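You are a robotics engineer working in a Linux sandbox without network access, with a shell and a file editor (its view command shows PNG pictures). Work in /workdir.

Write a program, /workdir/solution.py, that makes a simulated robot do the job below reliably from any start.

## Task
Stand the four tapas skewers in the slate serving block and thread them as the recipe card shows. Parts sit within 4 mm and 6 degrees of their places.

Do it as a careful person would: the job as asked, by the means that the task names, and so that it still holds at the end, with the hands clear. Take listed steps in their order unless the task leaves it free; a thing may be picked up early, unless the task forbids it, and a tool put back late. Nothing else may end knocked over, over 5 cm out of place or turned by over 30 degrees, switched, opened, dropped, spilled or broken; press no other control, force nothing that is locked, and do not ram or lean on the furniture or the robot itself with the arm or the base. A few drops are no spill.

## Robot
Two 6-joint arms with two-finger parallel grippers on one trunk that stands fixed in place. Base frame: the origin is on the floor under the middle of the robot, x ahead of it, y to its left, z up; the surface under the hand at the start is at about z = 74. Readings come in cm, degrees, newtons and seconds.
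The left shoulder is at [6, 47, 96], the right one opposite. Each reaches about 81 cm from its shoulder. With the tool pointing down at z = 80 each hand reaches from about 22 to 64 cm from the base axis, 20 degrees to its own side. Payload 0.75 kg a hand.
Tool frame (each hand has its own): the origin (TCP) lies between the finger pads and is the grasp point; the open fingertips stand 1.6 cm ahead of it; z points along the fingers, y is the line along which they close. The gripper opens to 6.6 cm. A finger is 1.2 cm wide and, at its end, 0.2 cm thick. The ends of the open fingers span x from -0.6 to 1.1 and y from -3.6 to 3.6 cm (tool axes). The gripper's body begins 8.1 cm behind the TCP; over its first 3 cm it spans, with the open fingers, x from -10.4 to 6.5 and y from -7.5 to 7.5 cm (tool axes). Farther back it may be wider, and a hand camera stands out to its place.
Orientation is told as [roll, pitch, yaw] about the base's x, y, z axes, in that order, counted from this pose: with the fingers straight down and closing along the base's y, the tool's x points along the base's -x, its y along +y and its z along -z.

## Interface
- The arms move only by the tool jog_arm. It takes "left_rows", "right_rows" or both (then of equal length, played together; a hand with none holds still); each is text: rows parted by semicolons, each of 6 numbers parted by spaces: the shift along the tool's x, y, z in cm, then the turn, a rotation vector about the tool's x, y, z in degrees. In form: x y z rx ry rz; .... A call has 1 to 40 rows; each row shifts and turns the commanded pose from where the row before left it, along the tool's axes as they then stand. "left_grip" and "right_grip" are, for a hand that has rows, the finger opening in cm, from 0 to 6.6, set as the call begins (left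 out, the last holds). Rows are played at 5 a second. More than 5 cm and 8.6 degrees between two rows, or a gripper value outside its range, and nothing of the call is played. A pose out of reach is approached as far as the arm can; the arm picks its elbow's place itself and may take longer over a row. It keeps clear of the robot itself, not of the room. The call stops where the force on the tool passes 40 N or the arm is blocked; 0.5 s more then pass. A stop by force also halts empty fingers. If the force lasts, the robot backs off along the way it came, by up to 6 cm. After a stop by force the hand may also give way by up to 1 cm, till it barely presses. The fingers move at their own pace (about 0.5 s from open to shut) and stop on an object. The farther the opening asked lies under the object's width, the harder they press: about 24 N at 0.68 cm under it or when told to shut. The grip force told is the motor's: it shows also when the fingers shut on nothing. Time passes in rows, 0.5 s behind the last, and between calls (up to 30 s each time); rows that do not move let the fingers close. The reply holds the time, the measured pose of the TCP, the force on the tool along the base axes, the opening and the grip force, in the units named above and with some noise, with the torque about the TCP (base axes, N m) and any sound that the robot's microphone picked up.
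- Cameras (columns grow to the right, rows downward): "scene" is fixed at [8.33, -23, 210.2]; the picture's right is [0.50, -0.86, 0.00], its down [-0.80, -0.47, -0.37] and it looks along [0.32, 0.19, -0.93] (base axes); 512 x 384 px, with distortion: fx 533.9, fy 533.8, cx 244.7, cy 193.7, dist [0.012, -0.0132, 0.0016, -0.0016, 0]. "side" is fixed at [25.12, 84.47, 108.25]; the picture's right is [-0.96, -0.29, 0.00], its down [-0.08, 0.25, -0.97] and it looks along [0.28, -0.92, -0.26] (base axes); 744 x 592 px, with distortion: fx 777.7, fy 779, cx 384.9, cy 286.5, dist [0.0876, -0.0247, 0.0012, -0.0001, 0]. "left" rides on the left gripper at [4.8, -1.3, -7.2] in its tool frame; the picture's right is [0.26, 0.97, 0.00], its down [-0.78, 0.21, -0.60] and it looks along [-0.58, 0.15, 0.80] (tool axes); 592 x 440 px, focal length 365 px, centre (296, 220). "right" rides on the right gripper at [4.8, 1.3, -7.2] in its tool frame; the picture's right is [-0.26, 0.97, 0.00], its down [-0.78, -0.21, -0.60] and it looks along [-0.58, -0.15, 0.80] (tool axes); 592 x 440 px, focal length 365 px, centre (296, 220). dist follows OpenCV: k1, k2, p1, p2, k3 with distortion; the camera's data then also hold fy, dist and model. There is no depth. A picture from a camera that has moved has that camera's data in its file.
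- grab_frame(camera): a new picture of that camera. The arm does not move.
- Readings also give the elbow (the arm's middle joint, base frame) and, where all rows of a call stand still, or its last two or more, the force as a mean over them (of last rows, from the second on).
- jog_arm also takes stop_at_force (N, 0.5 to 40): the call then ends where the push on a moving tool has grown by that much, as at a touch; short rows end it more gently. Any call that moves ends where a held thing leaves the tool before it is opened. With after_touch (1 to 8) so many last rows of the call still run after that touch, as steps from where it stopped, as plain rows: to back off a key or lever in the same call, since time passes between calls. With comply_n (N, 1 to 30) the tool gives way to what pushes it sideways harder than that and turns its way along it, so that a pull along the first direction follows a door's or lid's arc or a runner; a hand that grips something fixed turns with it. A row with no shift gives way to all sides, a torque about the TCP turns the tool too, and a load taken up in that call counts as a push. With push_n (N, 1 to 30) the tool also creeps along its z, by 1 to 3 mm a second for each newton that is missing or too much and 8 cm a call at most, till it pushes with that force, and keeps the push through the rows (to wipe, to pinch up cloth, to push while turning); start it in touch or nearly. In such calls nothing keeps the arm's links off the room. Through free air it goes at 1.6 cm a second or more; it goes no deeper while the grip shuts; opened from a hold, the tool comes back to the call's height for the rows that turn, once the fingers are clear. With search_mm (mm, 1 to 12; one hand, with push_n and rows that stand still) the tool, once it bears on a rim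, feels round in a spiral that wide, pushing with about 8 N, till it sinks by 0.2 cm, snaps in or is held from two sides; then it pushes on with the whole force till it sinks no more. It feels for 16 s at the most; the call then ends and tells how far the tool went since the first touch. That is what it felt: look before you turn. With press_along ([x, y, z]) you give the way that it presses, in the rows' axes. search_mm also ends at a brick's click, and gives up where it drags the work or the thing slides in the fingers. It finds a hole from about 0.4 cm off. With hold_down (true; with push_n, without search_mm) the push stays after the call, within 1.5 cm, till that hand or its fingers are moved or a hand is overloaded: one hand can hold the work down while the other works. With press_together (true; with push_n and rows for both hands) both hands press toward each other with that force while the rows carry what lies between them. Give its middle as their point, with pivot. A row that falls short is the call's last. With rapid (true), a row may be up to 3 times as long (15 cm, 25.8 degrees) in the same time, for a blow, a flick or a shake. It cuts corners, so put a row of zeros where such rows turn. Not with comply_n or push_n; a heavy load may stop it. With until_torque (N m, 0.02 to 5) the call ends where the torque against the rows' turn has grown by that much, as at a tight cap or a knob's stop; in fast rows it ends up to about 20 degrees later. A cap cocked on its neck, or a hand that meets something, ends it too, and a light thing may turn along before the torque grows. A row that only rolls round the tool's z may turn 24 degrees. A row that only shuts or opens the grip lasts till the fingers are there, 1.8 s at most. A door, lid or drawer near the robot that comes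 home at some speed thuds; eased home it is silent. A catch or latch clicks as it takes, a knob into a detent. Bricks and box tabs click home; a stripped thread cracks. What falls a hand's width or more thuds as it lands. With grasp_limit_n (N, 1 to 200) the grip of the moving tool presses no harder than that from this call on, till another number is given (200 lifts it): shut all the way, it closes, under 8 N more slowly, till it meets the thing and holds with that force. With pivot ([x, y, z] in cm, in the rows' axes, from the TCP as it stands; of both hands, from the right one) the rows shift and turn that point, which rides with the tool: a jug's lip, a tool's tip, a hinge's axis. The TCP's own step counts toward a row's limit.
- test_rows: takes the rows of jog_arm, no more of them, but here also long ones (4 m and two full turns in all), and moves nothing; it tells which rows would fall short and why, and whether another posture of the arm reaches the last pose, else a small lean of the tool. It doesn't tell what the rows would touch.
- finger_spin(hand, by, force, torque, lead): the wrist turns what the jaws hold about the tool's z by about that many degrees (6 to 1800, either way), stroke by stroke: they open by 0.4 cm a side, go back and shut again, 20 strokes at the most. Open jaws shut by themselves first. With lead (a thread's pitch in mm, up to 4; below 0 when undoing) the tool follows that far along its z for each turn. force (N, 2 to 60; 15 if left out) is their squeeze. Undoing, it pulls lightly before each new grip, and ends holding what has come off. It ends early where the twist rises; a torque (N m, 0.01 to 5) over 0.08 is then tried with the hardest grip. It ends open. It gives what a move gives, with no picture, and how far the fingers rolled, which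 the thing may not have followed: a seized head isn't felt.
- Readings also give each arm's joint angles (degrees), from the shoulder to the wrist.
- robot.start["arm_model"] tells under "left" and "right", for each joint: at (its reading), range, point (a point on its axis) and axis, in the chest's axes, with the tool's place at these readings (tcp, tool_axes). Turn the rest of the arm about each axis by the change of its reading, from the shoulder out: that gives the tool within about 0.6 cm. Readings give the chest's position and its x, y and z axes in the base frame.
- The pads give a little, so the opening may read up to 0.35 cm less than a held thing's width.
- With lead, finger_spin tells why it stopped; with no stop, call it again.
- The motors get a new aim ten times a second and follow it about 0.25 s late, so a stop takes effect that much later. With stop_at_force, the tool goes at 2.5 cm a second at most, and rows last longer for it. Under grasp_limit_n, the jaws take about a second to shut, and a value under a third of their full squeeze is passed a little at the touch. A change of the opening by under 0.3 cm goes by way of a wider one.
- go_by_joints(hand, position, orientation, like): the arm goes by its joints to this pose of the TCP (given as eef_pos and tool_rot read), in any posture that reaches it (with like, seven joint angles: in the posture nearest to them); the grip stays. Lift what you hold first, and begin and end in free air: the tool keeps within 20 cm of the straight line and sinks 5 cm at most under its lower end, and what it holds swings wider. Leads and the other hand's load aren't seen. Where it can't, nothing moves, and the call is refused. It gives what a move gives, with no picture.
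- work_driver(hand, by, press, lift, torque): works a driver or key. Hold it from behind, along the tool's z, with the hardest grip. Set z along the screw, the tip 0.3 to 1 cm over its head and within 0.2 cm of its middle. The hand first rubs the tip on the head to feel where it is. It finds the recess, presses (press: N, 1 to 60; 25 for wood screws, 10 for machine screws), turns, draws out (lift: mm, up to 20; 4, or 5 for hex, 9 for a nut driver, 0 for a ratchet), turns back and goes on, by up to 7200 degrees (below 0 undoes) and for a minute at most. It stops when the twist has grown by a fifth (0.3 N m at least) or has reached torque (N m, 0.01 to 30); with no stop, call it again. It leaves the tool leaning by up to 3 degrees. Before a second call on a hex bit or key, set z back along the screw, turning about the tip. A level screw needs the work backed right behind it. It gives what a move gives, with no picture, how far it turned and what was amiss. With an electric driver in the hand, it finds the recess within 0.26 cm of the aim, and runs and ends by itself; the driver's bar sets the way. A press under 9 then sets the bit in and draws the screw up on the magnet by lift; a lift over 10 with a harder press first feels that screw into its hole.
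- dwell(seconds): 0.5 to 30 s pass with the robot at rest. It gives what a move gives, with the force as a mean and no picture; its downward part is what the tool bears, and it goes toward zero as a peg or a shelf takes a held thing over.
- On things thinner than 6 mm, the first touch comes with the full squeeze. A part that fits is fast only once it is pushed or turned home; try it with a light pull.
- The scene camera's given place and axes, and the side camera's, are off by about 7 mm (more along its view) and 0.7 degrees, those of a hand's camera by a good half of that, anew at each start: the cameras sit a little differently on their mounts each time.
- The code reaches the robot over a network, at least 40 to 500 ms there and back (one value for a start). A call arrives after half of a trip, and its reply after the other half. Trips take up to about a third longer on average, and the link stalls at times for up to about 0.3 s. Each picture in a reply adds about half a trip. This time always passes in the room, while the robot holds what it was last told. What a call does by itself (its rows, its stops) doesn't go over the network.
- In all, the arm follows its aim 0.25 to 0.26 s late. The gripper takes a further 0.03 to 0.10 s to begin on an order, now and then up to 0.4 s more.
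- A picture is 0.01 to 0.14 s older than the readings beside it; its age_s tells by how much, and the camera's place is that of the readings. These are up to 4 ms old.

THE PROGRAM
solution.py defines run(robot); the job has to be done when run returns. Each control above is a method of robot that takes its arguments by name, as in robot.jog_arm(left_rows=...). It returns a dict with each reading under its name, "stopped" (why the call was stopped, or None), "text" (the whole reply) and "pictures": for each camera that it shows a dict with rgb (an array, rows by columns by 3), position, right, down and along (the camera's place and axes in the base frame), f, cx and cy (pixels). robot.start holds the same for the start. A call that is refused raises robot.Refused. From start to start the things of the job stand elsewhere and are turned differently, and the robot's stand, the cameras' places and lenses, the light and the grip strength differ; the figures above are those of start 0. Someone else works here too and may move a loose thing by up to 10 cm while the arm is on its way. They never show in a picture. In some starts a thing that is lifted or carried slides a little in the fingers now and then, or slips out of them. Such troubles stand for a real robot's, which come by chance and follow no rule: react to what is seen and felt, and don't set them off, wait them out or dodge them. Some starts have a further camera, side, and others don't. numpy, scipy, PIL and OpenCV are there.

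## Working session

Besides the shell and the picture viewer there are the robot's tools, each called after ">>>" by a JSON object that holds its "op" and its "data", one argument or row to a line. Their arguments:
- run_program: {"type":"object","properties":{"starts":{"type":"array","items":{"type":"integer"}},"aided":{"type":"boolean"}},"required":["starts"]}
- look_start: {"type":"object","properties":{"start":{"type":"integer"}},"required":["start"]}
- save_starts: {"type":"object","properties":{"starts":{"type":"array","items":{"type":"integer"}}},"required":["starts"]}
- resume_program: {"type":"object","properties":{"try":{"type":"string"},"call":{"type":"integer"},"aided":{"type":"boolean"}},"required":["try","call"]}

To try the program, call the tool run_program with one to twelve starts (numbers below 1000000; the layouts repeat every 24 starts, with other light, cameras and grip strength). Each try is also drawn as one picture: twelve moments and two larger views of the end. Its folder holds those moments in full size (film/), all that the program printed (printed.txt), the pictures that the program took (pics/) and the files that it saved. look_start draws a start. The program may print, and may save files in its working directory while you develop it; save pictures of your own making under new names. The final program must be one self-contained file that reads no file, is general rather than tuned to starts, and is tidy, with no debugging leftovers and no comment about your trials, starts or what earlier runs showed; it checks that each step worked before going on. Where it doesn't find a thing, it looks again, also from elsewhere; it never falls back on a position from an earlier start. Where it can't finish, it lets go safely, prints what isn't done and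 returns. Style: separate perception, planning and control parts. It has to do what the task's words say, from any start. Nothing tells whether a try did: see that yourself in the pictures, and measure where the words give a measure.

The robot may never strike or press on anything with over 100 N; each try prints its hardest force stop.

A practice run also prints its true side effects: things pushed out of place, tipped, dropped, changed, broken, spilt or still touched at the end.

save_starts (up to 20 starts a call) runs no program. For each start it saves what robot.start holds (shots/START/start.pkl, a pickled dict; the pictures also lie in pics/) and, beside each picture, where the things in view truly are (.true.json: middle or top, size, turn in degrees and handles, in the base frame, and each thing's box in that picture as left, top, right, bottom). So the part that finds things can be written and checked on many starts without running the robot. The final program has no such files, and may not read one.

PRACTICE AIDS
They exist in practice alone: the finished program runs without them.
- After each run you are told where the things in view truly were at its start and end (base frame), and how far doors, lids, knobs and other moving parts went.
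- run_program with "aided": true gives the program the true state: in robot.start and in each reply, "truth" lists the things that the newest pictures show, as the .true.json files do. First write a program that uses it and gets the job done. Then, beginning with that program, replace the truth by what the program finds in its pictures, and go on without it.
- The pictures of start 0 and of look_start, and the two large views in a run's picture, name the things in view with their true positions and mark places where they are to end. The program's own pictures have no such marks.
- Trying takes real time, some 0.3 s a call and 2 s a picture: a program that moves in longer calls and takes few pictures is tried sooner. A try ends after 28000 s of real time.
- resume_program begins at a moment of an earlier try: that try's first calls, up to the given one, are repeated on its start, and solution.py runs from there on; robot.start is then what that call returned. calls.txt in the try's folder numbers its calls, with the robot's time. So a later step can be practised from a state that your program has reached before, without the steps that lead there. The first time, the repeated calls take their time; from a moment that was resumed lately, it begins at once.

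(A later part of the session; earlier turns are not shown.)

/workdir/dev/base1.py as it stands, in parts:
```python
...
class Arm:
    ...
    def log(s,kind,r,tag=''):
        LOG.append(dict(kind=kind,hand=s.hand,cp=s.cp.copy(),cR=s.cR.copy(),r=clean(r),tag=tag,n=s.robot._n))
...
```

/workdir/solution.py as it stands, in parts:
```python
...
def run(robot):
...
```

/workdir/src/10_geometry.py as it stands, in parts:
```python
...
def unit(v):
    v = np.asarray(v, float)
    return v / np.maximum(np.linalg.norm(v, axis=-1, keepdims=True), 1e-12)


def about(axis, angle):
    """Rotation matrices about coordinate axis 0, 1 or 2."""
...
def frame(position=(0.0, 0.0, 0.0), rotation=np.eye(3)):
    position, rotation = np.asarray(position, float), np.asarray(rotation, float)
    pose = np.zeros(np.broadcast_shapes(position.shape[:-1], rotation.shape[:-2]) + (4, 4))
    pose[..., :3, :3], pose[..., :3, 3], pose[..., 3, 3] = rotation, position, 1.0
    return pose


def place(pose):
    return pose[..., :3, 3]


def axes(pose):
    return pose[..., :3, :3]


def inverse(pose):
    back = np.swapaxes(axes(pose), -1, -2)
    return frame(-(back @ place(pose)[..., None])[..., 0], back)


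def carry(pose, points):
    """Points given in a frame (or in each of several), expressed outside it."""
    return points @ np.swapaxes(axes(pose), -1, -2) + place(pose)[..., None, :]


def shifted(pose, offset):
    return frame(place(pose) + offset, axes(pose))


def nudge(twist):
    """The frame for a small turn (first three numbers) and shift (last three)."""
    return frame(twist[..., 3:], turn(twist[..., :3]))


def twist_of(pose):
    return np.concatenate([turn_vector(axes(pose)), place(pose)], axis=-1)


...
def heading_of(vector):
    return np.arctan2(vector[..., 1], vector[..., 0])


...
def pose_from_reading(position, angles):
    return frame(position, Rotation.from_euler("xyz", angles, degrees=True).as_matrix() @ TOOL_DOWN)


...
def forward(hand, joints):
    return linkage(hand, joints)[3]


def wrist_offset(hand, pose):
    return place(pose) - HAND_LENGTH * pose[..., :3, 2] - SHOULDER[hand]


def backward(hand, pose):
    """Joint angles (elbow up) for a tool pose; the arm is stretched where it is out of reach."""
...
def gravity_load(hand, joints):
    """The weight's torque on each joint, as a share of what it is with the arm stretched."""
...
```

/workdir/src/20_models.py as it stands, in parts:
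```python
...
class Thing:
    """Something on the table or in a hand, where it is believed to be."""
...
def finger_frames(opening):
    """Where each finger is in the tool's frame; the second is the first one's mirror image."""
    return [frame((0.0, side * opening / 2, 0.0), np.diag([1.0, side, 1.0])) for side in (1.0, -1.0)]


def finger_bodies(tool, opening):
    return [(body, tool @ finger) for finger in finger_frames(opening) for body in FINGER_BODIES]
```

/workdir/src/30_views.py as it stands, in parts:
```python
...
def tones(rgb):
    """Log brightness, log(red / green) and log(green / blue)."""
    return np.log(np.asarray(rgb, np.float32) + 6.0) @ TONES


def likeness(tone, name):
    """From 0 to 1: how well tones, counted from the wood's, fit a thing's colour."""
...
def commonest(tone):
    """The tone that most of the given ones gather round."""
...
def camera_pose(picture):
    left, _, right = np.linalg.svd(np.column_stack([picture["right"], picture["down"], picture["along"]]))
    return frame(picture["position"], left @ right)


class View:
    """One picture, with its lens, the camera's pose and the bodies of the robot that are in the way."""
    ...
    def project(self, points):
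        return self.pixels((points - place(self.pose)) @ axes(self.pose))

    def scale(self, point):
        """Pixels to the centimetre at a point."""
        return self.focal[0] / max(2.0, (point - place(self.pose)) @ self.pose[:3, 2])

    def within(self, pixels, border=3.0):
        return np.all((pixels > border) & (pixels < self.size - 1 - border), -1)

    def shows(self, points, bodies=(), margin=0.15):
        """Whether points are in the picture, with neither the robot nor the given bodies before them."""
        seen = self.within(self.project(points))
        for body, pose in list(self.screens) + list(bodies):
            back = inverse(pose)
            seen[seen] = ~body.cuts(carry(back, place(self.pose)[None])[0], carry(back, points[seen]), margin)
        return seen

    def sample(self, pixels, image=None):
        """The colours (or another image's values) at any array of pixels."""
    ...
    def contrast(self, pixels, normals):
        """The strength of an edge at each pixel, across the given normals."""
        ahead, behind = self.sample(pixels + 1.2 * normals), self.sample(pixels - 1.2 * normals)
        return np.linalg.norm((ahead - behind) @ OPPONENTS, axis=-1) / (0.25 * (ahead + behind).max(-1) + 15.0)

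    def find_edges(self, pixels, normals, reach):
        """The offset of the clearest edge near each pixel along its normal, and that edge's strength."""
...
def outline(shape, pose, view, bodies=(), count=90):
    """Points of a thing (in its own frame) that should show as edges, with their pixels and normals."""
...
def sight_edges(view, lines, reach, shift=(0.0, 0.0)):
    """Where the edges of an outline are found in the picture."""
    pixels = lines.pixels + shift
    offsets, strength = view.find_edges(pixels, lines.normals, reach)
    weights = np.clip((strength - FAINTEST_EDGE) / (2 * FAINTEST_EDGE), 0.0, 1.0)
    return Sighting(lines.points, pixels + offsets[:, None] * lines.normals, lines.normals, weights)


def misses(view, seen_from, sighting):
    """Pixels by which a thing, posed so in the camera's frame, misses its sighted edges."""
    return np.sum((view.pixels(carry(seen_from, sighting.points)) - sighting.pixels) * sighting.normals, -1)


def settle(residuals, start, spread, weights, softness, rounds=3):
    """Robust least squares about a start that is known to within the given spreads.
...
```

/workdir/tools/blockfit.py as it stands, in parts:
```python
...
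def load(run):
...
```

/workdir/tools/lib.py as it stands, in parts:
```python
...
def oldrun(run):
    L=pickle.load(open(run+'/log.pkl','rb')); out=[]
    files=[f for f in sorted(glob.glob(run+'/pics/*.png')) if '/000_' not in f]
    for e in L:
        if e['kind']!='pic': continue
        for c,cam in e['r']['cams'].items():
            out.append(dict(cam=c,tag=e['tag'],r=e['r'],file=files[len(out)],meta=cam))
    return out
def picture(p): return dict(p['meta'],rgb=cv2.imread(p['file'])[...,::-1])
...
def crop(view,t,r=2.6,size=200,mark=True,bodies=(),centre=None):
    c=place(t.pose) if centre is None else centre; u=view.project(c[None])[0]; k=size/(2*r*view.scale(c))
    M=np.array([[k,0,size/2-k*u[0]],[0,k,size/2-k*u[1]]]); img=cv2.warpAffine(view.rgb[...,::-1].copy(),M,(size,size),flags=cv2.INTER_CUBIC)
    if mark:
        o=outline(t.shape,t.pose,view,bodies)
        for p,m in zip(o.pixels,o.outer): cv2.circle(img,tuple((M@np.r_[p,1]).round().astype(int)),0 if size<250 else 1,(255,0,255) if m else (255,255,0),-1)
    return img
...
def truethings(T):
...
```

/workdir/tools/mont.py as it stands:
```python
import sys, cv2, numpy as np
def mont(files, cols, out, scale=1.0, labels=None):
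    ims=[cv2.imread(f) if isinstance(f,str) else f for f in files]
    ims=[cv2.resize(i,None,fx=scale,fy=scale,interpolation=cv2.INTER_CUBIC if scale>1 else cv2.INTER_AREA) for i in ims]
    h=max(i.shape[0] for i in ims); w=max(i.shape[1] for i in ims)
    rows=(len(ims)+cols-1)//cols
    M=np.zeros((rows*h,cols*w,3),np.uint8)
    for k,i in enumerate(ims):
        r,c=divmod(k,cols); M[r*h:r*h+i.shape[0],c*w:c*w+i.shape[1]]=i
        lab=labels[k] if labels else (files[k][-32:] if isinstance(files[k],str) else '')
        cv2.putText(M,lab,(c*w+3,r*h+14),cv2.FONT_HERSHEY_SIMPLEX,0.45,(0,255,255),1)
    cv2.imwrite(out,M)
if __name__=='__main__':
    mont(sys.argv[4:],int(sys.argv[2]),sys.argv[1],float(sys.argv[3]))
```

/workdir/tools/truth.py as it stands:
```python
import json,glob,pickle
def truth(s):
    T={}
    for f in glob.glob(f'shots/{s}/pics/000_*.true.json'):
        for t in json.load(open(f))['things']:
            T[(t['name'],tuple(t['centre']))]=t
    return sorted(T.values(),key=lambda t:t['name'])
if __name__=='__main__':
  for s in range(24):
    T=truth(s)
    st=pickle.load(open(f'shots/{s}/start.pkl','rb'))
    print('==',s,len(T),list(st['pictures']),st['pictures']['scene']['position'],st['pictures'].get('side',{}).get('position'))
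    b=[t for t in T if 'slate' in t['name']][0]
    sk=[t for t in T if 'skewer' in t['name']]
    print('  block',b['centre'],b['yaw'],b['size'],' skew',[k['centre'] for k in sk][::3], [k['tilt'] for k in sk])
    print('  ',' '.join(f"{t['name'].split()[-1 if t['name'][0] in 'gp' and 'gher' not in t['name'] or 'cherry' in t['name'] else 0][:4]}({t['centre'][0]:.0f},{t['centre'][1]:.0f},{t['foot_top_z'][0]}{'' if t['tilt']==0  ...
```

```bash
cd /workdir && cat > src/35_calibration.py <<'EOF'


# =============================================================================
# Perception: where the tools and their cameras truly are
# =============================================================================

class Calibration:
    """How an arm's readings relate to the true poses of its tool and its camera.

    The errors are six joint offsets, the give of four joints under the arm's weight, a shift of the
    shoulder, and a turn and a shift of the camera on its mount.
    """

    SPREAD = np.concatenate([np.radians([3.0] * 6 + [0.8] * 4), [0.4] * 3, np.radians([0.35] * 3), [0.35] * 3])
    MOUNT = slice(13, 19)

    def __init__(self, hand, nominal_mount):
        self.hand, self.nominal_mount = hand, nominal_mount
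        self.errors = np.zeros(len(self.SPREAD))
        self.wood = np.zeros(3, np.float32)

    def deflection(self, joints, errors):
        give = np.zeros(errors.shape[:-1] + (6,))
        give[..., 1:5] = errors[..., 6:10]
        return errors[..., :6] + give * gravity_load(self.hand, joints)

    def tool(self, joints, errors=None):
        errors = self.errors if errors is None else errors
        return shifted(forward(self.hand, joints + self.deflection(joints, errors)), errors[..., 10:13])

    def mount(self, errors=None):
        return self.nominal_mount @ nudge((self.errors if errors is None else errors)[..., self.MOUNT])

    def joints_for(self, tool):
        """The joint readings at which the tool truly has a pose."""
        true = backward(self.hand, shifted(tool, -self.errors[10:13]))
        return true - self.deflection(true - self.errors[:6], self.errors)

    def span(self, tool):
        """How far the wrist is from the shoulder at a tool pose."""
        return np.linalg.norm(wrist_offset(self.hand, shifted(tool, -self.errors[10:13])), axis=-1)

    def view(self, picture, opening):
        view = View(picture)
        view.joints, view.opening = backward(self.hand, view.pose @ inverse(self.nominal_mount)), opening
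        return self.situate(view)

    def situate(self, view):
        """Puts a view of this hand's camera where it truly was."""
        view.tool, view.wood = self.tool(view.joints), self.wood
        view.pose, view.screens = view.tool @ self.mount(), finger_bodies(view.tool, view.opening)
        return view


def table_tone(views):
    """The tone of the table's wood in one camera's views."""
    spots = np.stack(np.meshgrid(np.arange(24.0, 70.0), np.arange(-45.0, 45.0), [TABLE]), -1).reshape(-1, 3)
    return commonest(np.concatenate([tones(view.sample(view.project(spots[view.shows(spots, margin=0.8)])))
                                     for view in views]))


def sight_fingers(calibration, views):
    """Finds the fingers' outline, which stays put while the table moves behind it, and fits the mount to it."""
    view = views[0]
    steady = np.percentile([other.rgb[..., 0] for other in views], 75, axis=0).astype(np.float32)
    stretches = [(np.linspace(start, end, count), np.tile(np.subtract(end, start), (count, 1)),
                  np.tile(outward, (count, 1))) for start, end, outward, count in FINGER_OUTLINE]
    points, tangents, outward = (np.concatenate(column) for column in zip(*stretches))
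    fingers = finger_frames(view.opening)
    points = np.concatenate([carry(finger, points) for finger in fingers])
    tangents, outward = (np.concatenate([ways @ axes(finger) for finger in fingers]) for ways in (tangents, outward))
    errors, sighting = np.zeros(6), None
    for reach in (45, 25, 10, 5, 3):
        seen_from = inverse(calibration.nominal_mount @ nudge(errors))
        local = carry(seen_from, points)
        across = np.cross(tangents @ axes(seen_from).T, local)
        normals = unit(across[:, :2] * np.sign(np.sum(across * (outward @ axes(seen_from).T), 1))[:, None])
        offsets = np.arange(-reach - 2.0, reach + 2.1, 0.25)
        pixels = view.pixels(local)[:, None] + offsets[:, None] * normals[:, None]
        profile = view.sample(pixels, steady)
        rise = (profile[:, 8:] - profile[:, :-8]) * (profile[:, :-8] < 0.6 * np.median(steady[:120]))
        rise = cv2.GaussianBlur(rise * view.within(pixels[:, 4:-4]), (9, 1), 2.0)
        found = pixels[np.arange(len(points)), rise.argmax(1) + 4]
        sighting = Sighting(points, found, normals, 1.0 * (rise.max(1) > 12.0))
        errors, _ = settle(lambda trial: misses(view, inverse(calibration.nominal_mount @ nudge(trial)), sighting),
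                           errors, Calibration.SPREAD[Calibration.MOUNT], 0.2 * sighting.weights, max(0.5, reach / 6), 6)
    calibration.errors[Calibration.MOUNT] = errors
    return sighting


def flat_nudge(values):
    """The frame for a shift along the table and a turn about the vertical."""
    return frame(values * [1.0, 1.0, 0.0], about(2, values[..., 2]))


def adjust(calibrations, block, views, fingers, sightings, softness):
    """Fits the arms' errors and the block's pose to the sightings of the block and of the fingers."""
    count, origin = len(Calibration.SPREAD), block.pose

    def residuals(trial):
        pose, rows = origin @ flat_nudge(trial[:, :3]), []
        for number, hand in enumerate(HANDS):
            errors = trial[:, 3 + number * count:][:, :count]
            mount = calibrations[hand].mount(errors)
            rows.append(misses(views[hand][0], inverse(mount), fingers[hand]))
            for view, sighting in sightings[hand]:
                camera = calibrations[hand].tool(view.joints, errors) @ mount
                rows.append(misses(view, inverse(camera) @ pose, sighting))
        return np.concatenate(rows, -1)

    weights = np.concatenate([part for hand in HANDS for part in
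                              [3.0 * fingers[hand].weights] + [sighting.weights for _, sighting in sightings[hand]]])
    start = np.concatenate([np.zeros(3)] + [calibrations[hand].errors for hand in HANDS])
    spread = np.concatenate([[3.0, 3.0, 0.1], Calibration.SPREAD, Calibration.SPREAD])
    values, _ = settle(residuals, start, spread, 0.1 * weights, softness, 5)
    block.pose = origin @ flat_nudge(values[:3])
    for number, hand in enumerate(HANDS):
        calibrations[hand].errors = values[3 + number * count:][:count]
        for view in views[hand]:
            calibrations[hand].situate(view)


def calibrate(calibrations, block, views):
    """Calibrates both arms on their views of the block. Returns the share of its edges that fit, by hand."""
    fingers = {}
    for hand in HANDS:
        calibrations[hand].wood = table_tone(views[hand])
        fingers[hand] = sight_fingers(calibrations[hand], views[hand])
        for view in views[hand]:
            calibrations[hand].situate(view)
    for search, reach in ((70, 12), (30, 8), (0, 6), (0, 3), (0, 2)):
        sightings = {hand: [] for hand in HANDS}
        for hand, view in ((hand, view) for hand in HANDS for view in views[hand]):
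            lines = outline(block.shape, block.pose, view, count=150)
            if len(lines.points) > 30:
                shift = best_shift(view, block, lines, search)[0] if search else (0.0, 0.0)
                sightings[hand].append((view, sight_edges(view, lines, reach, shift)))
        adjust(calibrations, block, views, fingers, sightings, reach / 4)
    return {hand: np.median([agreement(block, view) for view in views[hand]]) for hand in HANDS}
EOF
cat > src/32_fitting.py <<'EOF'


# =============================================================================
# Perception: fitting a thing's pose to pictures
# =============================================================================

def best_shift(view, thing, lines, reach):
    """The shift in the picture, up to a reach in pixels, at which an outline fits best, and how well."""
    some = slice(None, None, max(1, len(lines.pixels) // 60))
    pixels, normals, outer = lines.pixels[some], lines.normals[some], lines.outer[some]
    depth = np.clip(0.25 * view.scale(place(thing.pose)), 2.0, 5.0) * normals[outer]
    shift, merit, step = np.zeros(2), np.zeros(1), max(2.0, reach / 14)
    while step >= 1.0:
        steps = np.arange(-(reach // step), reach // step + 1) * step
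        shifts = shift + np.stack(np.meshgrid(steps, steps), -1).reshape(-1, 2)
        at = pixels + shifts[:, None]
        seen = view.within(at)
        merit = np.mean(np.minimum(view.contrast(at, normals) / (4 * FAINTEST_EDGE), 1.0) * seen, 1)
        if outer.any():
            wide = depth * max(1.0, step / 3)
            inside, outside = (likeness(view.tone(at[:, outer] + side * wide), thing.name) for side in (-1, 1))
            merit += np.mean((inside - outside) * seen[:, outer], 1)
        shift, reach, step = shifts[merit.argmax()], step, step / 2
    return shift, merit.max()


def agreement(thing, view, bodies=()):
    """The share of a thing's expected edges that a view shows; 0 if too few are in sight."""
    lines = outline(thing.shape, thing.pose, view, bodies)
    if len(lines.points) < 8:
        return 0.0
    offsets, strength = view.find_edges(lines.pixels, lines.normals, 3)
    tolerance = max(1.0, 0.05 * view.scale(place(thing.pose)))
    return np.mean(np.clip(strength / FAINTEST_EDGE - 1.0, 0.0, 1.0) * np.exp(-0.5 * (offsets / tolerance) ** 2))
EOF
cat > src/38_finding.py <<'EOF'


# =============================================================================
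# Perception: finding things on the table
# =============================================================================

CELL = 0.5
GRID = np.stack(np.meshgrid(np.arange(16.0, 92.0, CELL), np.arange(-76.0, 70.0, CELL), [0.0], indexing="ij"), -1)[:, :, 0]


def mosaic(views, heights, names, bodies=()):
    """Maps of the table, at given heights: the mean likeness to each colour over the views that show a cell."""
    points = (GRID + np.multiply.outer(heights, UP)).reshape(-1, 3)
    total, maps = np.zeros(len(points)), np.zeros((len(names), len(points)))
    for view in views:
        seen = view.shows(points, bodies, 0.3)
        sight = place(view.pose) - points[seen]
        weight = sight[:, 2] ** 2 / np.sum(sight * sight, 1)
        tone = view.tone(view.project(points[seen]))
        total[seen] += weight
        maps[:, seen] += weight * np.array([likeness(tone, name) for name in names])
    return (maps / (total + 0.1)).reshape((len(names),) + GRID.shape[:2]).astype(np.float32)


def find_slab(views, name, count=1):
    """The likeliest poses of a flat-topped thing (or of the card, by its foot), each with its merit."""
    half = SHAPES[name].half
    height, middle = half[2], np.zeros(3)
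    yaws = np.radians(np.arange(0.0, 180.0, 4.0))
    if name == "card":
        height, middle, half, yaws = 0.0, np.array([2.0, 0.0, 0.0]), np.array([2.0, half[1]]), yaws / 2 - np.pi / 4
    colour = mosaic(views, TABLE + height, [name])[0]
    steps = np.arange(-50, 51) * CELL
    offsets = np.stack(np.meshgrid(steps, steps, [0.0], indexing="ij"), -1)[:, :, 0]
    merits = []
    for yaw in yaws:
        local = offsets @ about(2, yaw) - middle
        beyond = (np.abs(local[..., :2]) - half[:2]).max(-1)
        inside, around = beyond < -0.3, (beyond > 0.3) & (beyond < 2.5) & ((name != "card") | (local[..., 0] < 0))
        merits.append(cv2.filter2D(colour, -1, np.float32(inside / inside.sum() - around / around.sum()),
                                   borderType=cv2.BORDER_CONSTANT))
    merits, found = np.array(merits), []
    for _ in range(count):
        turn_index, row, column = np.unravel_index(merits.argmax(), merits.shape)
        found.append((frame(GRID[row, column] + TABLE * UP, about(2, yaws[turn_index])), merits.max()))
        merits[:, np.linalg.norm(GRID - GRID[row, column], axis=-1) < 12.0] = -1.0
    return found
EOF
cat > tools/t_scene.py <<'EOF'
from lib import *
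for s in range(24):
    st=start(s); v=View(st['pictures']['scene']); v.wood=table_tone([v]); t=time.time()
    b=[x for x in truethings(truth(s)) if x.name=='block'][0]; sk=np.mean([place(x.pose) for x in truethings(truth(s)) if x.name=='skewer'],0)
    p,m=find_slab([v],'block')[0]; r,mr=find_slab([v],'rack')[0]; c,mc=find_slab([v],'card')[0]; B=find_slab([v],'board',3)
    print(s,v.wood,'blk',(place(p)-place(b.pose))[:2],'%.0f %.2f'%((np.degrees(heading_of(p[:3,0])-heading_of(b.pose[:3,0]))+90)%180-90,m),'rack',(place(r)-sk)[:2],'%.2f'%mr,'card',place(c)[:2],'%.0f %.2f'%(np.degrees(heading_of(c[:3,0])),mc),'boards',[round(float(x[1]),2) for x in B],'%.1f'%(time.time()-t))
EOF
cat > tools/t_cal.py <<'EOF'
from lib import *
def calibrated(run,n=12,tags=('cal','')):
    s=int(run.split('start')[1]); st=start(s); P=oldrun(run)
    cal={h:Calibration(h,inverse(pose_from_reading(st[h+'_eef_pos'],st[h+'_tool_rot']))@camera_pose(st['pictures'][h])) for h in HANDS}
    views={h:[cal[h].view(picture(p),p['r'][h+'_grip_width']) for p in [p for p in P if p['cam']==h and p['tag'] in tags][:n]] for h in HANDS}
    b=[x for x in truethings(truth(s)) if x.name=='block'][0]; true=b.pose.copy(); b.pose=b.pose@flat_nudge(np.array([1.5,-1.5,.05])); t=time.time()
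    q=calibrate(cal,b,views)
    print(run,q,'blk err',twist_of(inverse(true)@b.pose),'%.1f s'%(time.time()-t))
    for h in HANDS: e=cal[h].errors; print('  ',np.degrees(e[:6]),np.degrees(e[6:10]),e[10:13],np.degrees(e[13:16]),e[16:],'\n     ',np.array([agreement(b,v) for v in views[h]]))
    return cal,b,views,P
if __name__=='__main__':
    for r in sys.argv[1:]: calibrated(r)
EOF
python3 tools/t_scene.py; python3 tools/t_cal.py runs/005_start19 runs/005_start20 runs/005_start5 runs/006_start17 runs/007_start10
```

```text
0 [4.87 0.19 0.33] blk [-0.6  1. ] -2 0.71 rack [3.92 0.95] 0.18 card [71.5 -6. ] 1 0.81 boards [0.84, 0.59, 0.57] 0.6
1 [4.72 0.18 0.27] blk [-36.4  50.2] 88 0.57 rack [ 0. -2.] 0.30 card [73.5 -5. ] -1 0.74 boards [0.81, 0.78, 0.54] 0.6
2 [4.8  0.21 0.38] blk [-0.5 -0.4] 0 0.59 rack [-0.17 -0.53] 0.33 card [75. 11.] -1 0.76 boards [0.86, 0.83, 0.54] 0.6
3 [4.7  0.24 0.39] blk [ -3.8 -30.5] -36 0.58 rack [ 3.35 -0.65] 0.19 card [71.   0.5] 3 0.81 boards [0.85, 0.59, 0.56] 0.6
4 [4.92 0.25 0.36] blk [-1.2 -0.2] 0 0.68 rack [-1.05 -0.12] 0.33 card [70.  -2.5] -1 0.80 boards [0.82, 0.82, 0.55] 0.6
5 [4.91 0.19 0.39] blk [-0.3  1.1] -1 0.70 rack [-0.5   1.23] 0.38 card [73.5  2.5] 9 0.78 boards [0.82, 0.44, 0.43] 0.6
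6 [5.05 0.2  0.35] blk [0.4 0.6] -1 0.57 rack [0.58 1.3 ] 0.36 card [76.  3.] 5 0.46 boards [0.79, 0.77, 0.42] 0.6
7 [4.82 0.28 0.37] blk [-1.1  2.3] 2 0.54 rack [-1.73 -0.42] 0.29 card [ 73.  -15.5] 1 0.79 boards [0.83, 0.82, 0.5] 0.6
8 [4.81 0.24 0.37] blk [13.7 81.8] -90 0.51 rack [ 0.8  -0.05] 0.32 card [ 75. -13.] -3 0.75 boards [0.77, 0.73, 0.49] 0.5
9 [4.65 0.23 0.35] blk [-0.2  1.5] -1 0.58 rack [0.2  1.25] 0.34 card [68.5  6.5] 3 0.65 boards [0.87, 0.84, 0.46] 0.5
10 [4.85 0.19 0.41] blk [ -9.  -49.6] 3 0.47 rack [0.   1.82] 0.32 card [ 73.  -13.5] -1 0.79 boards [0.61, 0.56, 0.49] 0.5
11 [4.84 0.25 0.44] blk [ 0.2 -1.4] -1 0.62 rack [ 0. -1.] 0.25 card [72.5 -6. ] 5 0.83 boards [0.87, 0.72, 0.5] 0.5
12 [4.86 0.21 0.37] blk [-0.3 -0.2] 1 0.72 rack [-0.5  0.2] 0.31 card [72.5  2.5] 3 0.80 boards [0.82, 0.56, 0.48] 0.5
13 [4.73 0.2  0.29] blk [0.4 0.3] 1 0.54 rack [0.7  0.53] 0.33 card [74.  -0.5] 3 0.76 boards [0.85, 0.85, 0.49] 0.5
14 [4.68 0.18 0.33] blk [ 23.7 -51.8] -70 0.50 rack [-0.15  1.15] 0.30 card [74. -4.] -9 0.83 boards [0.8, 0.8, 0.56] 0.5
15 [4.66 0.21 0.32] blk [-20.6  35.2] -8 0.55 rack [ 1.08 -1.9 ] 0.18 card [76.  -2.5] -1 0.76 boards [0.6, 0.52, 0.44] 0.5
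16 [4.71 0.22 0.33] blk [-1.7 -1.4] -1 0.72 rack [-2.   -0.98] 0.30 card [ 69. -16.] -1 0.81 boards [0.66, 0.65, 0.51] 0.5
17 [4.87 0.28 0.42] blk [-0.2 -0.5] 0 0.68 rack [-0.88 -0.7 ] 0.35 card [69.5  3. ] 5 0.75 boards [0.76, 0.61, 0.54] 0.5
18 [4.71 0.16 0.31] blk [-11.5  76.3] 7 0.59 rack [-1.4  -2.15] 0.33 card [ 70.5 -19.5] 3 0.60 boards [0.87, 0.85, 0.58] 0.5
19 [4.99 0.2  0.32] blk [-0.5  1. ] 2 0.64 rack [-0.2  1.4] 0.35 card [72.  12.5] -7 0.58 boards [0.85, 0.83, 0.49] 0.5
20 [4.61 0.23 0.37] blk [ 1.5 -0.4] -1 0.53 rack [ 1.7  -0.05] 0.36 card [ 73.  -11.5] -3 0.67 boards [0.84, 0.83, 0.58] 0.5
21 [4.92 0.21 0.36] blk [-1.3  1.1] 1 0.49 rack [-1.5   1.15] 0.35 card [65. -2.] -7 0.68 boards [0.7, 0.67, 0.49] 0.5
22 [4.69 0.2  0.31] blk [-0.1 -1. ] 1 0.58 rack [-0.1  -0.75] 0.35 card [73.   3.5] 1 0.65 boards [0.85, 0.83, 0.43] 0.5
23 [4.74 0.24 0.35] blk [-1.7  0.7] -2 0.60 rack [-1.2   1.12] 0.33 card [71.5  5. ] -3 0.68 boards [0.88, 0.81, 0.51] 0.5
runs/005_start19 {'left': np.float64(0.9373990091449192), 'right': np.float64(0.9352906393118077)} blk err [ 0.    0.   -0.01  0.07  0.4   0.  ] 1.7 s
   [-0.98  0.56 -0.32  1.4  -2.4   2.04] [-0.2   0.18  0.26  0.03] [-0.03  0.23  0.34] [0.39 0.15 0.03] [0.08 0.13 0.2 ] 
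      [0.94 0.93 0.94 0.94 0.93 0.91 0.93 0.96 0.95 0.93 0.94 0.94]
   [-1.69 -0.46  0.21  4.71 -0.39 -0.56] [ 0.03  0.05  0.22 -0.13] [ 0.03 -0.22  0.08] [ 0.18  0.48 -0.09] [ 0.07  0.2  -0.41] 
      [0.92 0.93 0.94 0.93 0.91 0.95 0.94 0.95 0.96 0.93 0.9  0.95]
runs/005_start20 {'left': np.float64(0.9384920606596041), 'right': np.float64(0.9322843555714708)} blk err [ 0.    0.    0.    0.16 -0.06  0.  ] 1.6 s
   [-0.51 -0.05  0.32  2.3  -0.5   1.82] [0.25 0.09 0.59 0.37] [-0.   -0.32  0.45] [-0.1   0.19 -0.05] [ 0.12  0.07 -0.55] 
      [0.97 0.96 0.93 0.94 0.92 0.94 0.94 0.94 0.95 0.95 0.94 0.91]
   [ 0.11  0.   -0.27 -1.46  0.8  -2.34] [0.2  0.25 0.64 0.44] [0.   0.32 0.28] [-0.06  0.14 -0.25] [ 0.23 -0.01  1.14] 
      [0.95 0.96 0.96 0.95 0.94 0.91 0.93 0.93 0.93 0.91 0.91 0.93]
runs/005_start5 {'left': np.float64(0.9197496167236531), 'right': np.float64(0.9268108212088989)} blk err [ 0.    0.    0.01 -0.09  0.15  0.  ] 1.6 s
   [-0.07  0.71 -0.75 -0.69  0.31  1.41] [-0.19  0.42  0.45  0.29] [0.   0.15 0.5 ] [-0.12 -0.23 -0.42] [-0.11 -0.48 -0.25] 
      [0.96 0.94 0.91 0.93 0.88 0.86 0.9  0.94 0.93 0.93 0.91 0.89]
   [ 0.33  0.29  0.6  -0.99 -0.16  3.26] [-0.14 -0.11 -0.34 -0.24] [-0.   -0.15  0.6 ] [0.15 0.14 0.08] [-0.12  0.   -0.27] 
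      [0.93 0.95 0.95 0.94 0.94 0.92 0.89 0.94 0.93 0.9  0.92 0.92]
runs/006_start17 {'left': np.float64(0.9413813947876468), 'right': np.float64(0.928552785712466)} blk err [ 0.    0.   -0.    0.25  0.05  0.  ] 1.5 s
   [-0.25  0.    0.07  0.13 -0.    0.11] [-0.12 -0.14  0.17  0.24] [-0.01  0.15  0.13] [ 0.11  0.07 -0.06] [-0.09 -0.16 -1.14] 
      [0.96 0.92 0.93 0.96 0.99 0.94 0.95 0.91 0.93 0.94 0.92 0.94]
   [-0.83 -0.78  0.79  3.24 -0.13  2.18] [ 0.47 -0.65  0.01  0.31] [ 0.01 -0.15  0.14] [ 0.69 -0.62  0.13] [ 0.03  0.04 -0.2 ] 
      [0.94 0.96 0.93 0.93 0.92 0.88 0.91 0.93 0.92 0.96 0.96 0.93]
runs/007_start10 {'left': np.float64(0.9414543837676059), 'right': np.float64(0.9485276229251909)} blk err [ 0.    0.   -0.01 -0.74  0.92  0.  ] 1.5 s
   [ 0.56  0.08  0.38 -0.68 -2.76 -1.47] [ 0.04 -0.61  0.24  0.19] [ 0.   -0.28  0.32] [ 0.1  -0.03 -0.25] [ 0.05  0.14 -0.17] 
      [0.9  0.94 0.95 0.95 0.95 0.94 0.96 0.92 0.94 0.96 0.89 0.9 ]
   [-0.45 -0.22 -0.4  -0.05 -1.74 -1.38] [ 0.26  0.36  0.17 -0.07] [-0.    0.28  0.03] [-0.28  0.13 -0.16] [-0.01  0.04  1.45] 
      [0.92 0.97 0.97 0.95 0.94 0.96 0.95 0.94 0.95 0.96 0.94 0.96]
```

```bash
cd /workdir && sed -i 's/SPREAD = np.concatenate(.*/SPREAD = np.concatenate([np.radians([0.8] * 3 + [2.5] * 3 + [0.6] * 4), [0.3] * 3,\n                             np.radians([0.35] * 3), [0.25, 0.25, 0.7]])/' src/35_calibration.py && cat > tools/t_lag.py <<'EOF'
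from lib import *
ALL=[]
for run in ['runs/005_start19','runs/005_start20','runs/005_start5','runs/006_start17','runs/007_start10']:
    L=pickle.load(open(run+'/log.pkl','rb'))
    for h in HANDS:
        E=[e for e in L if e['hand']==h and e['kind']!='pic']; rows=[]; prev=None; way=np.zeros(6)
        for k,e in enumerate(E):
            c=backward(h,frame(e['cp'],e['cR'])); q=backward(h,pose_from_reading(e['r'][h+'_eef_pos'],e['r'][h+'_tool_rot']))
            if prev is not None:
                d=c-prev; big=np.abs(d)>np.radians(2.5)
                if e['kind']=='jog' and np.abs(d).max()>1e-6 and np.abs(q-c).max()<.1: rows.append((np.degrees(q-c),np.sign(d)*big,gravity_load(h,q)))
            prev=c
        if len(rows)<10: continue
        lag,w,g=map(np.array,zip(*rows)); ALL.append((lag,w,g)); s=run+h[0]
        for j in range(6):
            m=w[:,j]!=0
            if m.sum()<4: continue
            A=np.c_[g[m,j],-w[m,j]]; x=np.linalg.lstsq(A,lag[m,j],rcond=None)[0]; s+=' | j%d n%d %s %.2f'%(j,m.sum(),x,np.std(A@x-lag[m,j]))
        print(s)
lag,w,g=[np.concatenate(x) for x in zip(*ALL)]
for j in range(6):
    m=w[:,j]!=0; A=np.c_[np.ones(m.sum()),g[m,j],-w[m,j],-w[m,j]*np.abs(g[m,j])]; x=np.linalg.lstsq(A,lag[m,j],rcond=None)[0]; print(j,m.sum(),x,np.std(A@x-lag[m,j]),g[m,j].min(),g[m,j].max())
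EOF
python3 tools/t_lag.py; cat tools/sysid.py | head -30; python3 -c "
import pickle
L=pickle.load(open('runs/007_start10/log.pkl','rb'))
print([e for e in L if e['kind']=='jog'][5]['r']['text'][:1500])
print([e for e in L if e['kind']=='jog'][5]['r'].keys())"
```

```text
runs/005_start19l | j1 n4 [1.67 0.75] 0.05 | j2 n23 [0.57 0.4 ] 0.28 | j4 n23 [0.19 0.25] 0.23 | j5 n5 [0.   0.22] 0.09
runs/005_start19r | j2 n22 [0.71 0.54] 0.35 | j4 n23 [-0.13  0.29] 0.27 | j5 n6 [0.   0.19] 0.14
runs/005_start20l | j2 n22 [0.7  0.46] 0.20 | j4 n22 [0.02 0.23] 0.20 | j5 n5 [0.   0.26] 0.11
runs/005_start20r | j1 n7 [1.68 0.72] 0.02 | j2 n29 [0.6  0.42] 0.26 | j4 n22 [-0.39  0.3 ] 0.25
runs/005_start5l | j1 n4 [1.62 0.84] 0.05 | j2 n23 [0.68 0.49] 0.18 | j4 n23 [-0.15  0.26] 0.14 | j5 n5 [0.   0.19] 0.02
runs/005_start5r | j2 n22 [0.98 0.49] 0.30 | j4 n23 [-0.36  0.2 ] 0.26 | j5 n6 [0.   0.09] 0.16
runs/007_start10l | j1 n16 [1.39 0.78] 0.19 | j2 n16 [0.95 0.55] 0.34 | j4 n16 [0.12 0.3 ] 0.31
runs/007_start10r | j1 n4 [1.05 0.58] 0.05 | j2 n4 [1.26 0.37] 0.09 | j4 n4 [0.39 0.2 ] 0.12
0 12 [0.05 0.   0.   0.  ] 0.13880424725376192 0.0 0.0
1 39 [0.01 1.48 0.19 0.85] 0.1599524832281062 0.4348628731280497 0.8204835578278755
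2 161 [ 1.01 -0.5   1.16 -0.83] 0.2999343907103614 0.5157222508970059 0.9026469696773053
import sys,pickle; sys.path.insert(0,'dev')
from kin import *
np.set_printoptions(precision=2,suppress=True,linewidth=200)
L=pickle.load(open(sys.argv[1]+'/log.pkl','rb'))
prev={}
for e in L:
    if e['kind']=='pic' : continue
    h=e['hand'];r=e['r']
    if h!='right': continue
    qc=ik(h,e['cp'],e['cR']); qm=ik(h,np.array(r[h+'_eef_pos']),rpy2R(r[h+'_tool_rot']))
    if qc is None or qm is None: continue
    if h in prev: print(e['kind'][:3],e['tag'][:1],'q',np.degrees(qc).round(0),'dq',np.degrees(qc-prev[h]).round(1),'err',np.degrees(qm-qc))
    prev[h]=qc
clock: 19.1
left_eef_pos: [27.48, 7.18, 92.19]
left_tool_rot: [0.7, -8.9, -33.6]
left_force: [2.2, -4.8, -0.2]
left_mean force: [2.38, -4.99, -0.1]
left_wrist_torque: [0.09, 0.09, -0.02]
left_grip_width: 6.6
left_grip_force: 0.0
left_joint angles: [63.9, 17.6, 0.0, 93.7, -5.8, 61.6, 32.7]
left_elbow: [12.46, 33.5, 122.95]
right_eef_pos: [24.99, -40.0, 103.65]
right_tool_rot: [-0.2, 0.7, 0.1]
right_force: [0.7, 0.9, 0.8]
right_mean force: [1.42, 0.45, 0.31]
right_wrist_torque: [-0.01, -0.04, 0.0]
right_grip_width: 6.61
right_grip_force: 0.2
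right_joint angles: [20.1, -29.3, 0.0, 122.1, 0.1, 88.0, 19.9]
right_elbow: [-2.9, -50.22, 124.96]
left joints allow a turn about the tool's z of: [200.0, -140.0]
chest position: [0.0, 0.0, 95.99]
chest axes: [[1.0, 0.0, 0.0], [0.0, 1.0, 0.0], [0.0, 0.0, 1.0]]
dict_keys(['stopped', 'text', 'clock', 'left_eef_pos', 'left_tool_rot', 'left_force', 'left_mean force', 'left_wrist_torque', 'left_grip_width', 'left_grip_force', 'left_joint angles', 'left_elbow', 'right_eef_pos', 'right_tool_rot', 'right_force', 'right_mean force', 'right_wrist_torque', 'right_grip_width', 'right_grip_force', 'right_joint angles', 'right_elbow', "left joints allow a turn about the tool's z of", 'chest position', 'chest axes', 'truth', 'cams'])
numpy/_core/_methods.py:222: RuntimeWarning: Degrees of freedom <= 0 for slice
  ret = _var(a, axis=axis, dtype=dtype, out=out, ddof=ddof,
numpy/_core/_methods.py:180: RuntimeWarning: invalid value encountered in divide
  arrmean = um.true_divide(arrmean, div, out=arrmean,
numpy/_core/_methods.py:214: RuntimeWarning: invalid value encountered in scalar divide
  ret = ret.dtype.type(ret / rcount)
Traceback (most recent call last):
  File "/workdir/tools/t_lag.py", line 22, in <module>
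    m=w[:,j]!=0; A=np.c_[np.ones(m.sum()),g[m,j],-w[m,j],-w[m,j]*np.abs(g[m,j])]; x=np.linalg.lstsq(A,lag[m,j],rcond=None)[0]; print(j,m.sum(),x,np.std(A@x-lag[m,j]),g[m,j].min(),g[m,j].max())
                                                                                                                                                                      ~~~~~~~~~~^^
ValueError: zero-size array to reduction operation minimum which has no identity
```

```bash
cd /workdir && cat > src/32_fitting.py <<'EOF'


# =============================================================================
# Perception: fitting a thing's pose to pictures
# =============================================================================

Fit = namedtuple("Fit", "pose edges colour views doubt")


def leeway(tilt, yaw, sideways, height):
    """How far a pose may be off: turns in degrees and shifts in cm."""
    return np.array([*np.radians([tilt, tilt, yaw]), sideways, sideways, height]) + 1e-4


def best_shift(view, thing, lines, reach):
    """The shift in the picture, up to a reach in pixels, at which an outline fits best."""
    some = slice(None, None, max(1, len(lines.pixels) // 60))
    pixels, normals, outer = lines.pixels[some], lines.normals[some], lines.outer[some]
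    depth = np.clip(0.25 * view.scale(place(thing.pose)), 2.0, 5.0) * normals[outer]
    shift, step = np.zeros(2), max(1.0, reach / 10)
    while step >= 0.7:
        steps = np.arange(-(reach // step), reach // step + 1) * step
        shifts = shift + np.stack(np.meshgrid(steps, steps), -1).reshape(-1, 2)
        at = pixels + shifts[:, None]
        seen = view.within(at)
        contrast = view.contrast(at, normals * max(1.0, step / 2.5))
        merit = np.mean(contrast / (contrast + 2 * FAINTEST_EDGE) * seen, 1)
        if outer.any() and thing.name != "skewer":
            wide = depth * max(1.0, step / 3)
            inside, outside = (likeness(view.tone(at[:, outer] + side * wide), thing.name) for side in (-1, 1))
            merit += 0.6 * np.mean((inside - outside) * seen[:, outer], 1)
        shift, reach, step = shifts[merit.argmax()], step, step / 2
    return shift


def edges_shown(thing, view, lines, shift=(0.0, 0.0)):
    """From 0 to 1 for each point of an outline: whether the picture has an edge there."""
    offsets, strength = view.find_edges(lines.pixels + shift, lines.normals, 3)
    tolerance = max(1.0, 0.05 * view.scale(place(thing.pose)))
    return np.clip(strength / FAINTEST_EDGE - 1.0, 0.0, 1.0) * np.exp(-0.5 * (offsets / tolerance) ** 2)


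def colour_shown(thing, view, lines, shift):
    """From 0 to 1 for each point of an outline: whether the thing's colour lies inside it."""
    depth = np.clip(0.3 * view.scale(place(thing.pose)), 2.0, 8.0)
    return likeness(view.tone((lines.pixels + shift - depth * lines.normals)[lines.outer]), thing.name)


def agreement(thing, view, bodies=()):
    """The share of a thing's expected edges that a view shows; 0 if too few are in sight."""
    lines = outline(thing.shape, thing.pose, view, bodies)
    return np.mean(edges_shown(thing, view, lines)) if len(lines.points) >= 8 else 0.0


def fit(thing, views, spread, search=0.0, bodies=(), slack=0.03, basis=np.eye(3), reaches=(0.25, 0.14, 0.08)):
    """The pose near a thing's believed one that best fits the edges in some views.

    The spread tells how far the belief may be off along the basis' axes, the search how far to look
    for the thing in each picture and the slack how far each camera may be off, both in cm.
    """
    pivot = frame(place(thing.pose), basis)
    relative = inverse(pivot) @ thing.pose
    trial, shifts = Thing(thing.name, thing.pose), {}
    for view in views:
        lines = outline(thing.shape, thing.pose, view, bodies)
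        if len(lines.points) >= 10:
            reach = search * view.scale(place(thing.pose))
            shifts[view] = best_shift(view, thing, lines, reach) if search else np.zeros(2)
    views = list(shifts)
    if not views:
        return Fit(thing.pose, 0.0, 0.0, 0, spread)
    scales = np.array([view.scale(place(thing.pose)) for view in views])
    spread = np.concatenate([spread, np.repeat(0.4 + slack * scales, 2)])
    values = np.zeros(len(spread))
    for reach in reaches:
        sightings = [sight_edges(view, outline(thing.shape, trial.pose, view, bodies), max(2.0, reach * scale),
                                 shifts[view]) for view, scale in zip(views, scales)]
        if not values.any():
            values[6:] = np.concatenate(list(shifts.values()))

        def residuals(probe):
            pose = pivot @ nudge(probe[:, :6]) @ relative
            return np.concatenate([misses(view, inverse(view.pose) @ pose, sighting)
                                   + probe[:, 6 + 2 * k:8 + 2 * k] @ sighting.normals.T
                                   for k, (view, sighting) in enumerate(zip(views, sightings))], -1)

        weights = np.concatenate([0.3 * sighting.weights for sighting in sightings])
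        values, covariance = settle(residuals, values, spread, weights, max(0.6, 0.3 * reach * scales.mean()))
        trial.pose = pivot @ nudge(values[:6]) @ relative
        shifts = dict(zip(views, values[6:].reshape(-1, 2)))
    shown = [(view, outline(thing.shape, trial.pose, view, bodies)) for view in views]
    edges = np.concatenate([edges_shown(trial, view, lines, shifts[view]) for view, lines in shown])
    colour = np.concatenate([colour_shown(trial, view, lines, shifts[view]) for view, lines in shown])
    return Fit(trial.pose, edges.sum() / (len(edges) + 3), colour.sum() / (len(colour) + 1), len(views),
               np.sqrt(np.diag(covariance)[:6]))
EOF
sed -i 's/shift = best_shift(view, block, lines, search)\[0\] if/shift = best_shift(view, block, lines, search) if/' src/35_calibration.py
cat > tools/t_fit.py <<'EOF'
from t_cal import *
cal,b,views,P=calibrated('runs/007_start10')
T=truethings(truth(10)); ims=[]
V=[cal[p['cam']].view(picture(p),6.6) for p in P if p['tag']=='close']
for t in T:
    if t.name=='block' or t.tilt: continue
    vs=[v for v in V if v.scale(place(t.pose))>13 and v.shows(place(t.pose)[None])[0]][:3]
    if not vs: continue
    t0=time.time(); best=None
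    f=fit(t,vs,leeway(1,30 if t.name=='manchego' else 0,1.5,.5),1.8 if t.name!='skewer' else 1.5)
    print(t.name,len(vs),place(f.pose)-place(t.pose),'%.2f %.2f'%(f.edges,f.colour),f.doubt,'%.2f s'%(time.time()-t0))
    t.pose=f.pose; ims+=[crop(v,t,size=260,r=2.2 if t.name!='skewer' else 6) for v in vs]
mont(ims,6,'view/a.png')
EOF
python3 tools/t_fit.py
```

```text
runs/007_start10 {'left': np.float64(0.9403174861387553), 'right': np.float64(0.9508764122619323)} blk err [ 0.    0.   -0.01 -0.73  0.92  0.  ] 2.8 s
   [ 0.55  0.06  0.2  -0.68 -2.74 -1.47] [ 0.   -0.39  0.24  0.16] [ 0.01 -0.26  0.27] [ 0.1  -0.03 -0.25] [ 0.05  0.14 -0.17] 
      [0.91 0.94 0.95 0.95 0.94 0.94 0.96 0.93 0.94 0.96 0.88 0.9 ]
   [-0.44 -0.2  -0.34 -0.04 -1.74 -1.38] [ 0.26  0.27  0.15 -0.06] [-0.01  0.26  0.04] [-0.29  0.13 -0.16] [-0.02  0.04  1.45] 
      [0.92 0.97 0.97 0.95 0.95 0.96 0.95 0.94 0.95 0.96 0.94 0.96]
chorizo 3 [ 0.99 -0.05  0.23] 0.91 0.57 [0.01 0.01 0.   0.03 0.03 0.03] 0.10 s
gherkin 1 [ 0.79 -0.3   0.13] 0.88 0.13 [0.02 0.02 0.   0.3  0.17 0.27] 0.02 s
olive 2 [ 1.11 -0.02  0.1 ] 0.93 0.42 [0.01 0.01 0.   0.04 0.03 0.05] 0.06 s
manchego 3 [ 1.04 -0.08  0.22] 0.77 0.53 [0.01 0.01 0.01 0.03 0.03 0.04] 0.09 s
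manchego 2 [ 1.04 -0.24  0.04] 0.78 0.71 [0.01 0.01 0.02 0.06 0.07 0.07] 0.06 s
onion 2 [ 0.69 -0.09  0.23] 0.91 0.67 [0.01 0.01 0.   0.04 0.03 0.04] 0.07 s
skewer 3 [ 1.   -0.22 -0.13] 0.79 0.77 [0.   0.01 0.   0.07 0.04 0.1 ] 0.06 s
skewer 3 [ 0.79 -0.3   0.08] 0.76 0.71 [0.   0.01 0.   0.1  0.05 0.12] 0.06 s
skewer 3 [ 1.12 -0.16 -0.23] 0.80 0.80 [0.   0.   0.   0.06 0.04 0.09] 0.07 s
skewer 1 [-1.51 -0.88 -0.42] 0.70 0.74 [0.01 0.02 0.   0.24 0.13 0.32] 0.02 s
```

View /workdir/view/a.png

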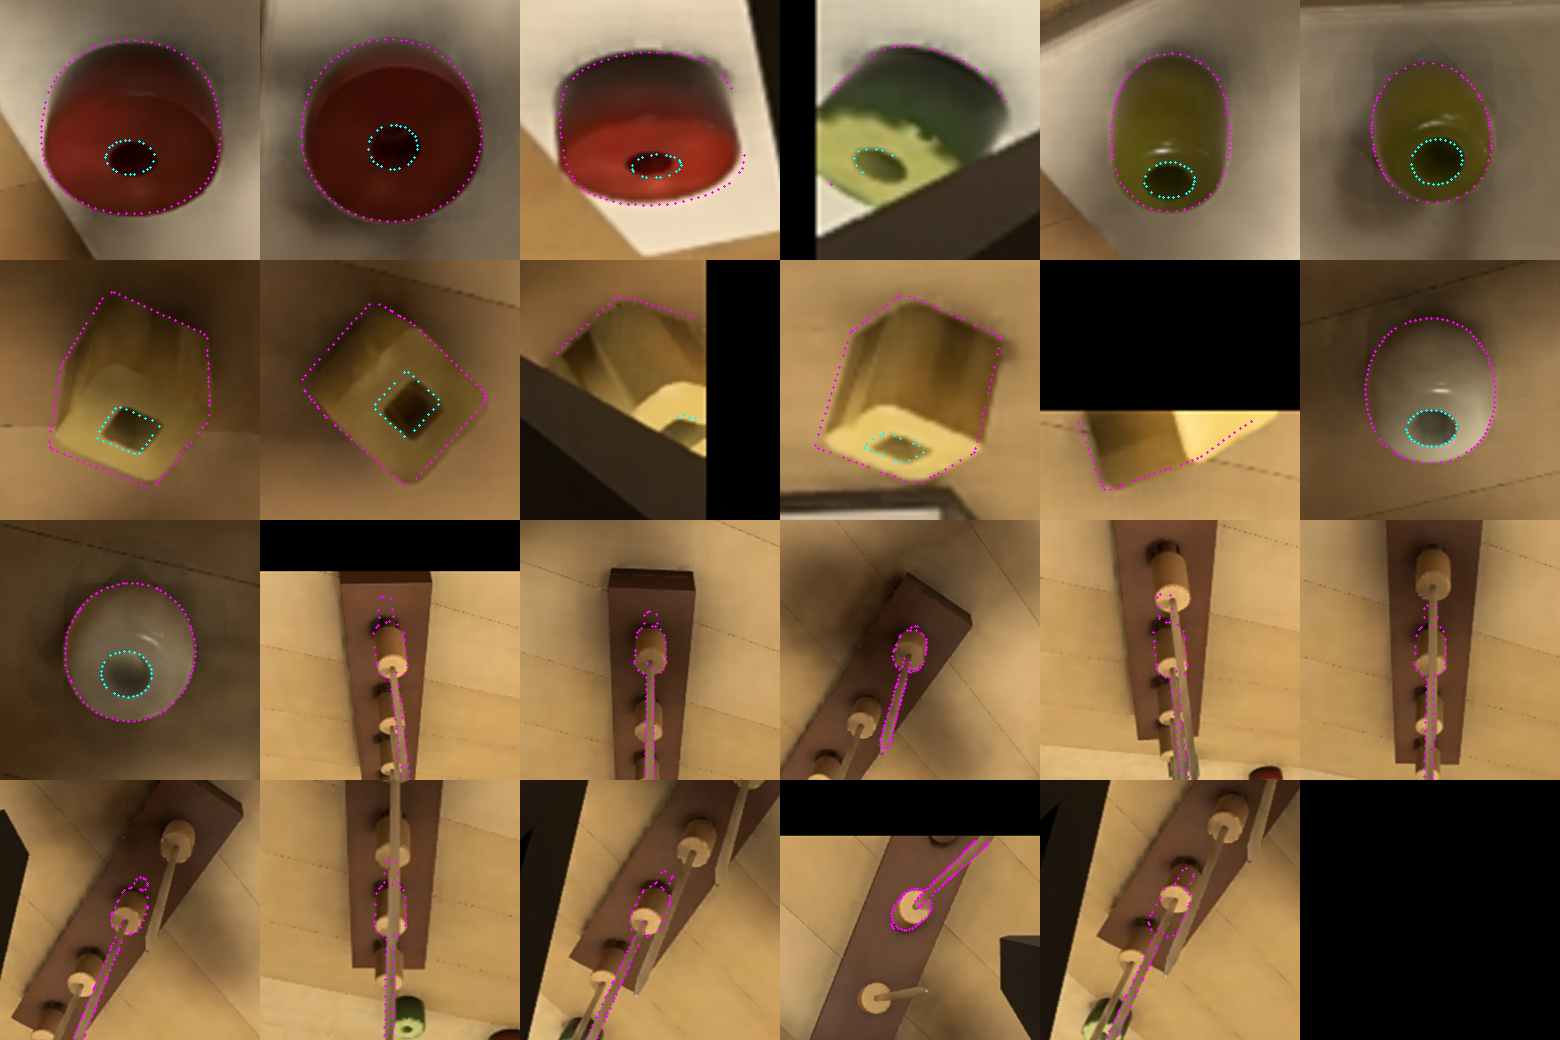

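```bash
cd /workdir && head -c 900 runs/007_start10/calls.txt; echo; cat runs/007_start10/pics/006_left.json | head -c 900; echo; head -c 600 runs/007_start10/printed.txt; ls runs/007_start10/film | head -20
```

```text
1 2.1 s go_by_joints
2 3.6 s go_by_joints
3 6.2 s go_by_joints
4 7.1 s jog_arm
5 7.2 s grab_frame
6 8.8 s go_by_joints
7 9.8 s jog_arm
8 9.8 s grab_frame
9 11.1 s go_by_joints
10 12.1 s jog_arm
11 12.1 s grab_frame
12 13.2 s go_by_joints
13 14.2 s jog_arm
14 14.2 s grab_frame
15 15.6 s go_by_joints
16 16.6 s jog_arm
17 16.6 s grab_frame
18 18.1 s go_by_joints
19 19.1 s jog_arm
20 19.1 s grab_frame
21 20.2 s go_by_joints
22 21.2 s jog_arm
23 21.3 s grab_frame
24 22.3 s go_by_joints
25 23.3 s jog_arm
26 23.3 s grab_frame
27 24.5 s go_by_joints
28 25.4 s jog_arm
29 25.5 s grab_frame
30 26.5 s go_by_joints
31 27.4 s jog_arm
32 27.5 s grab_frame
33 28.5 s go_by_joints
34 29.4 s jog_arm
35 29.5 s grab_frame
36 31.5 s go_by_joints
37 32.4 s jog_arm
38 32.5 s grab_frame
39 35.4 s go_by_joints
40 36.8 s jog_arm
41 36.8 s grab_frame
42 38.5 s jog_arm
43 38.5 s grab_frame
44 39.9 s jog_arm
45 40.0 
{"position": [54.12, 1.31, 103.91], "right": [-0.63, -0.6797, 0.3756], "down": [-0.6643, 0.7222, 0.1926], "along": [-0.4022, -0.1281, -0.9066], "f": 364.6, "cx": 296.0, "cy": 220.0, "age_s": 0.038}
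00_0s.png
01_18s.png
02_35s.png
03_54s.png
04_71s.png
05_91s.png
06_109s.png
07_129s.png
08_152s.png
09_179s.png
10_210s.png
11_246s.png
```

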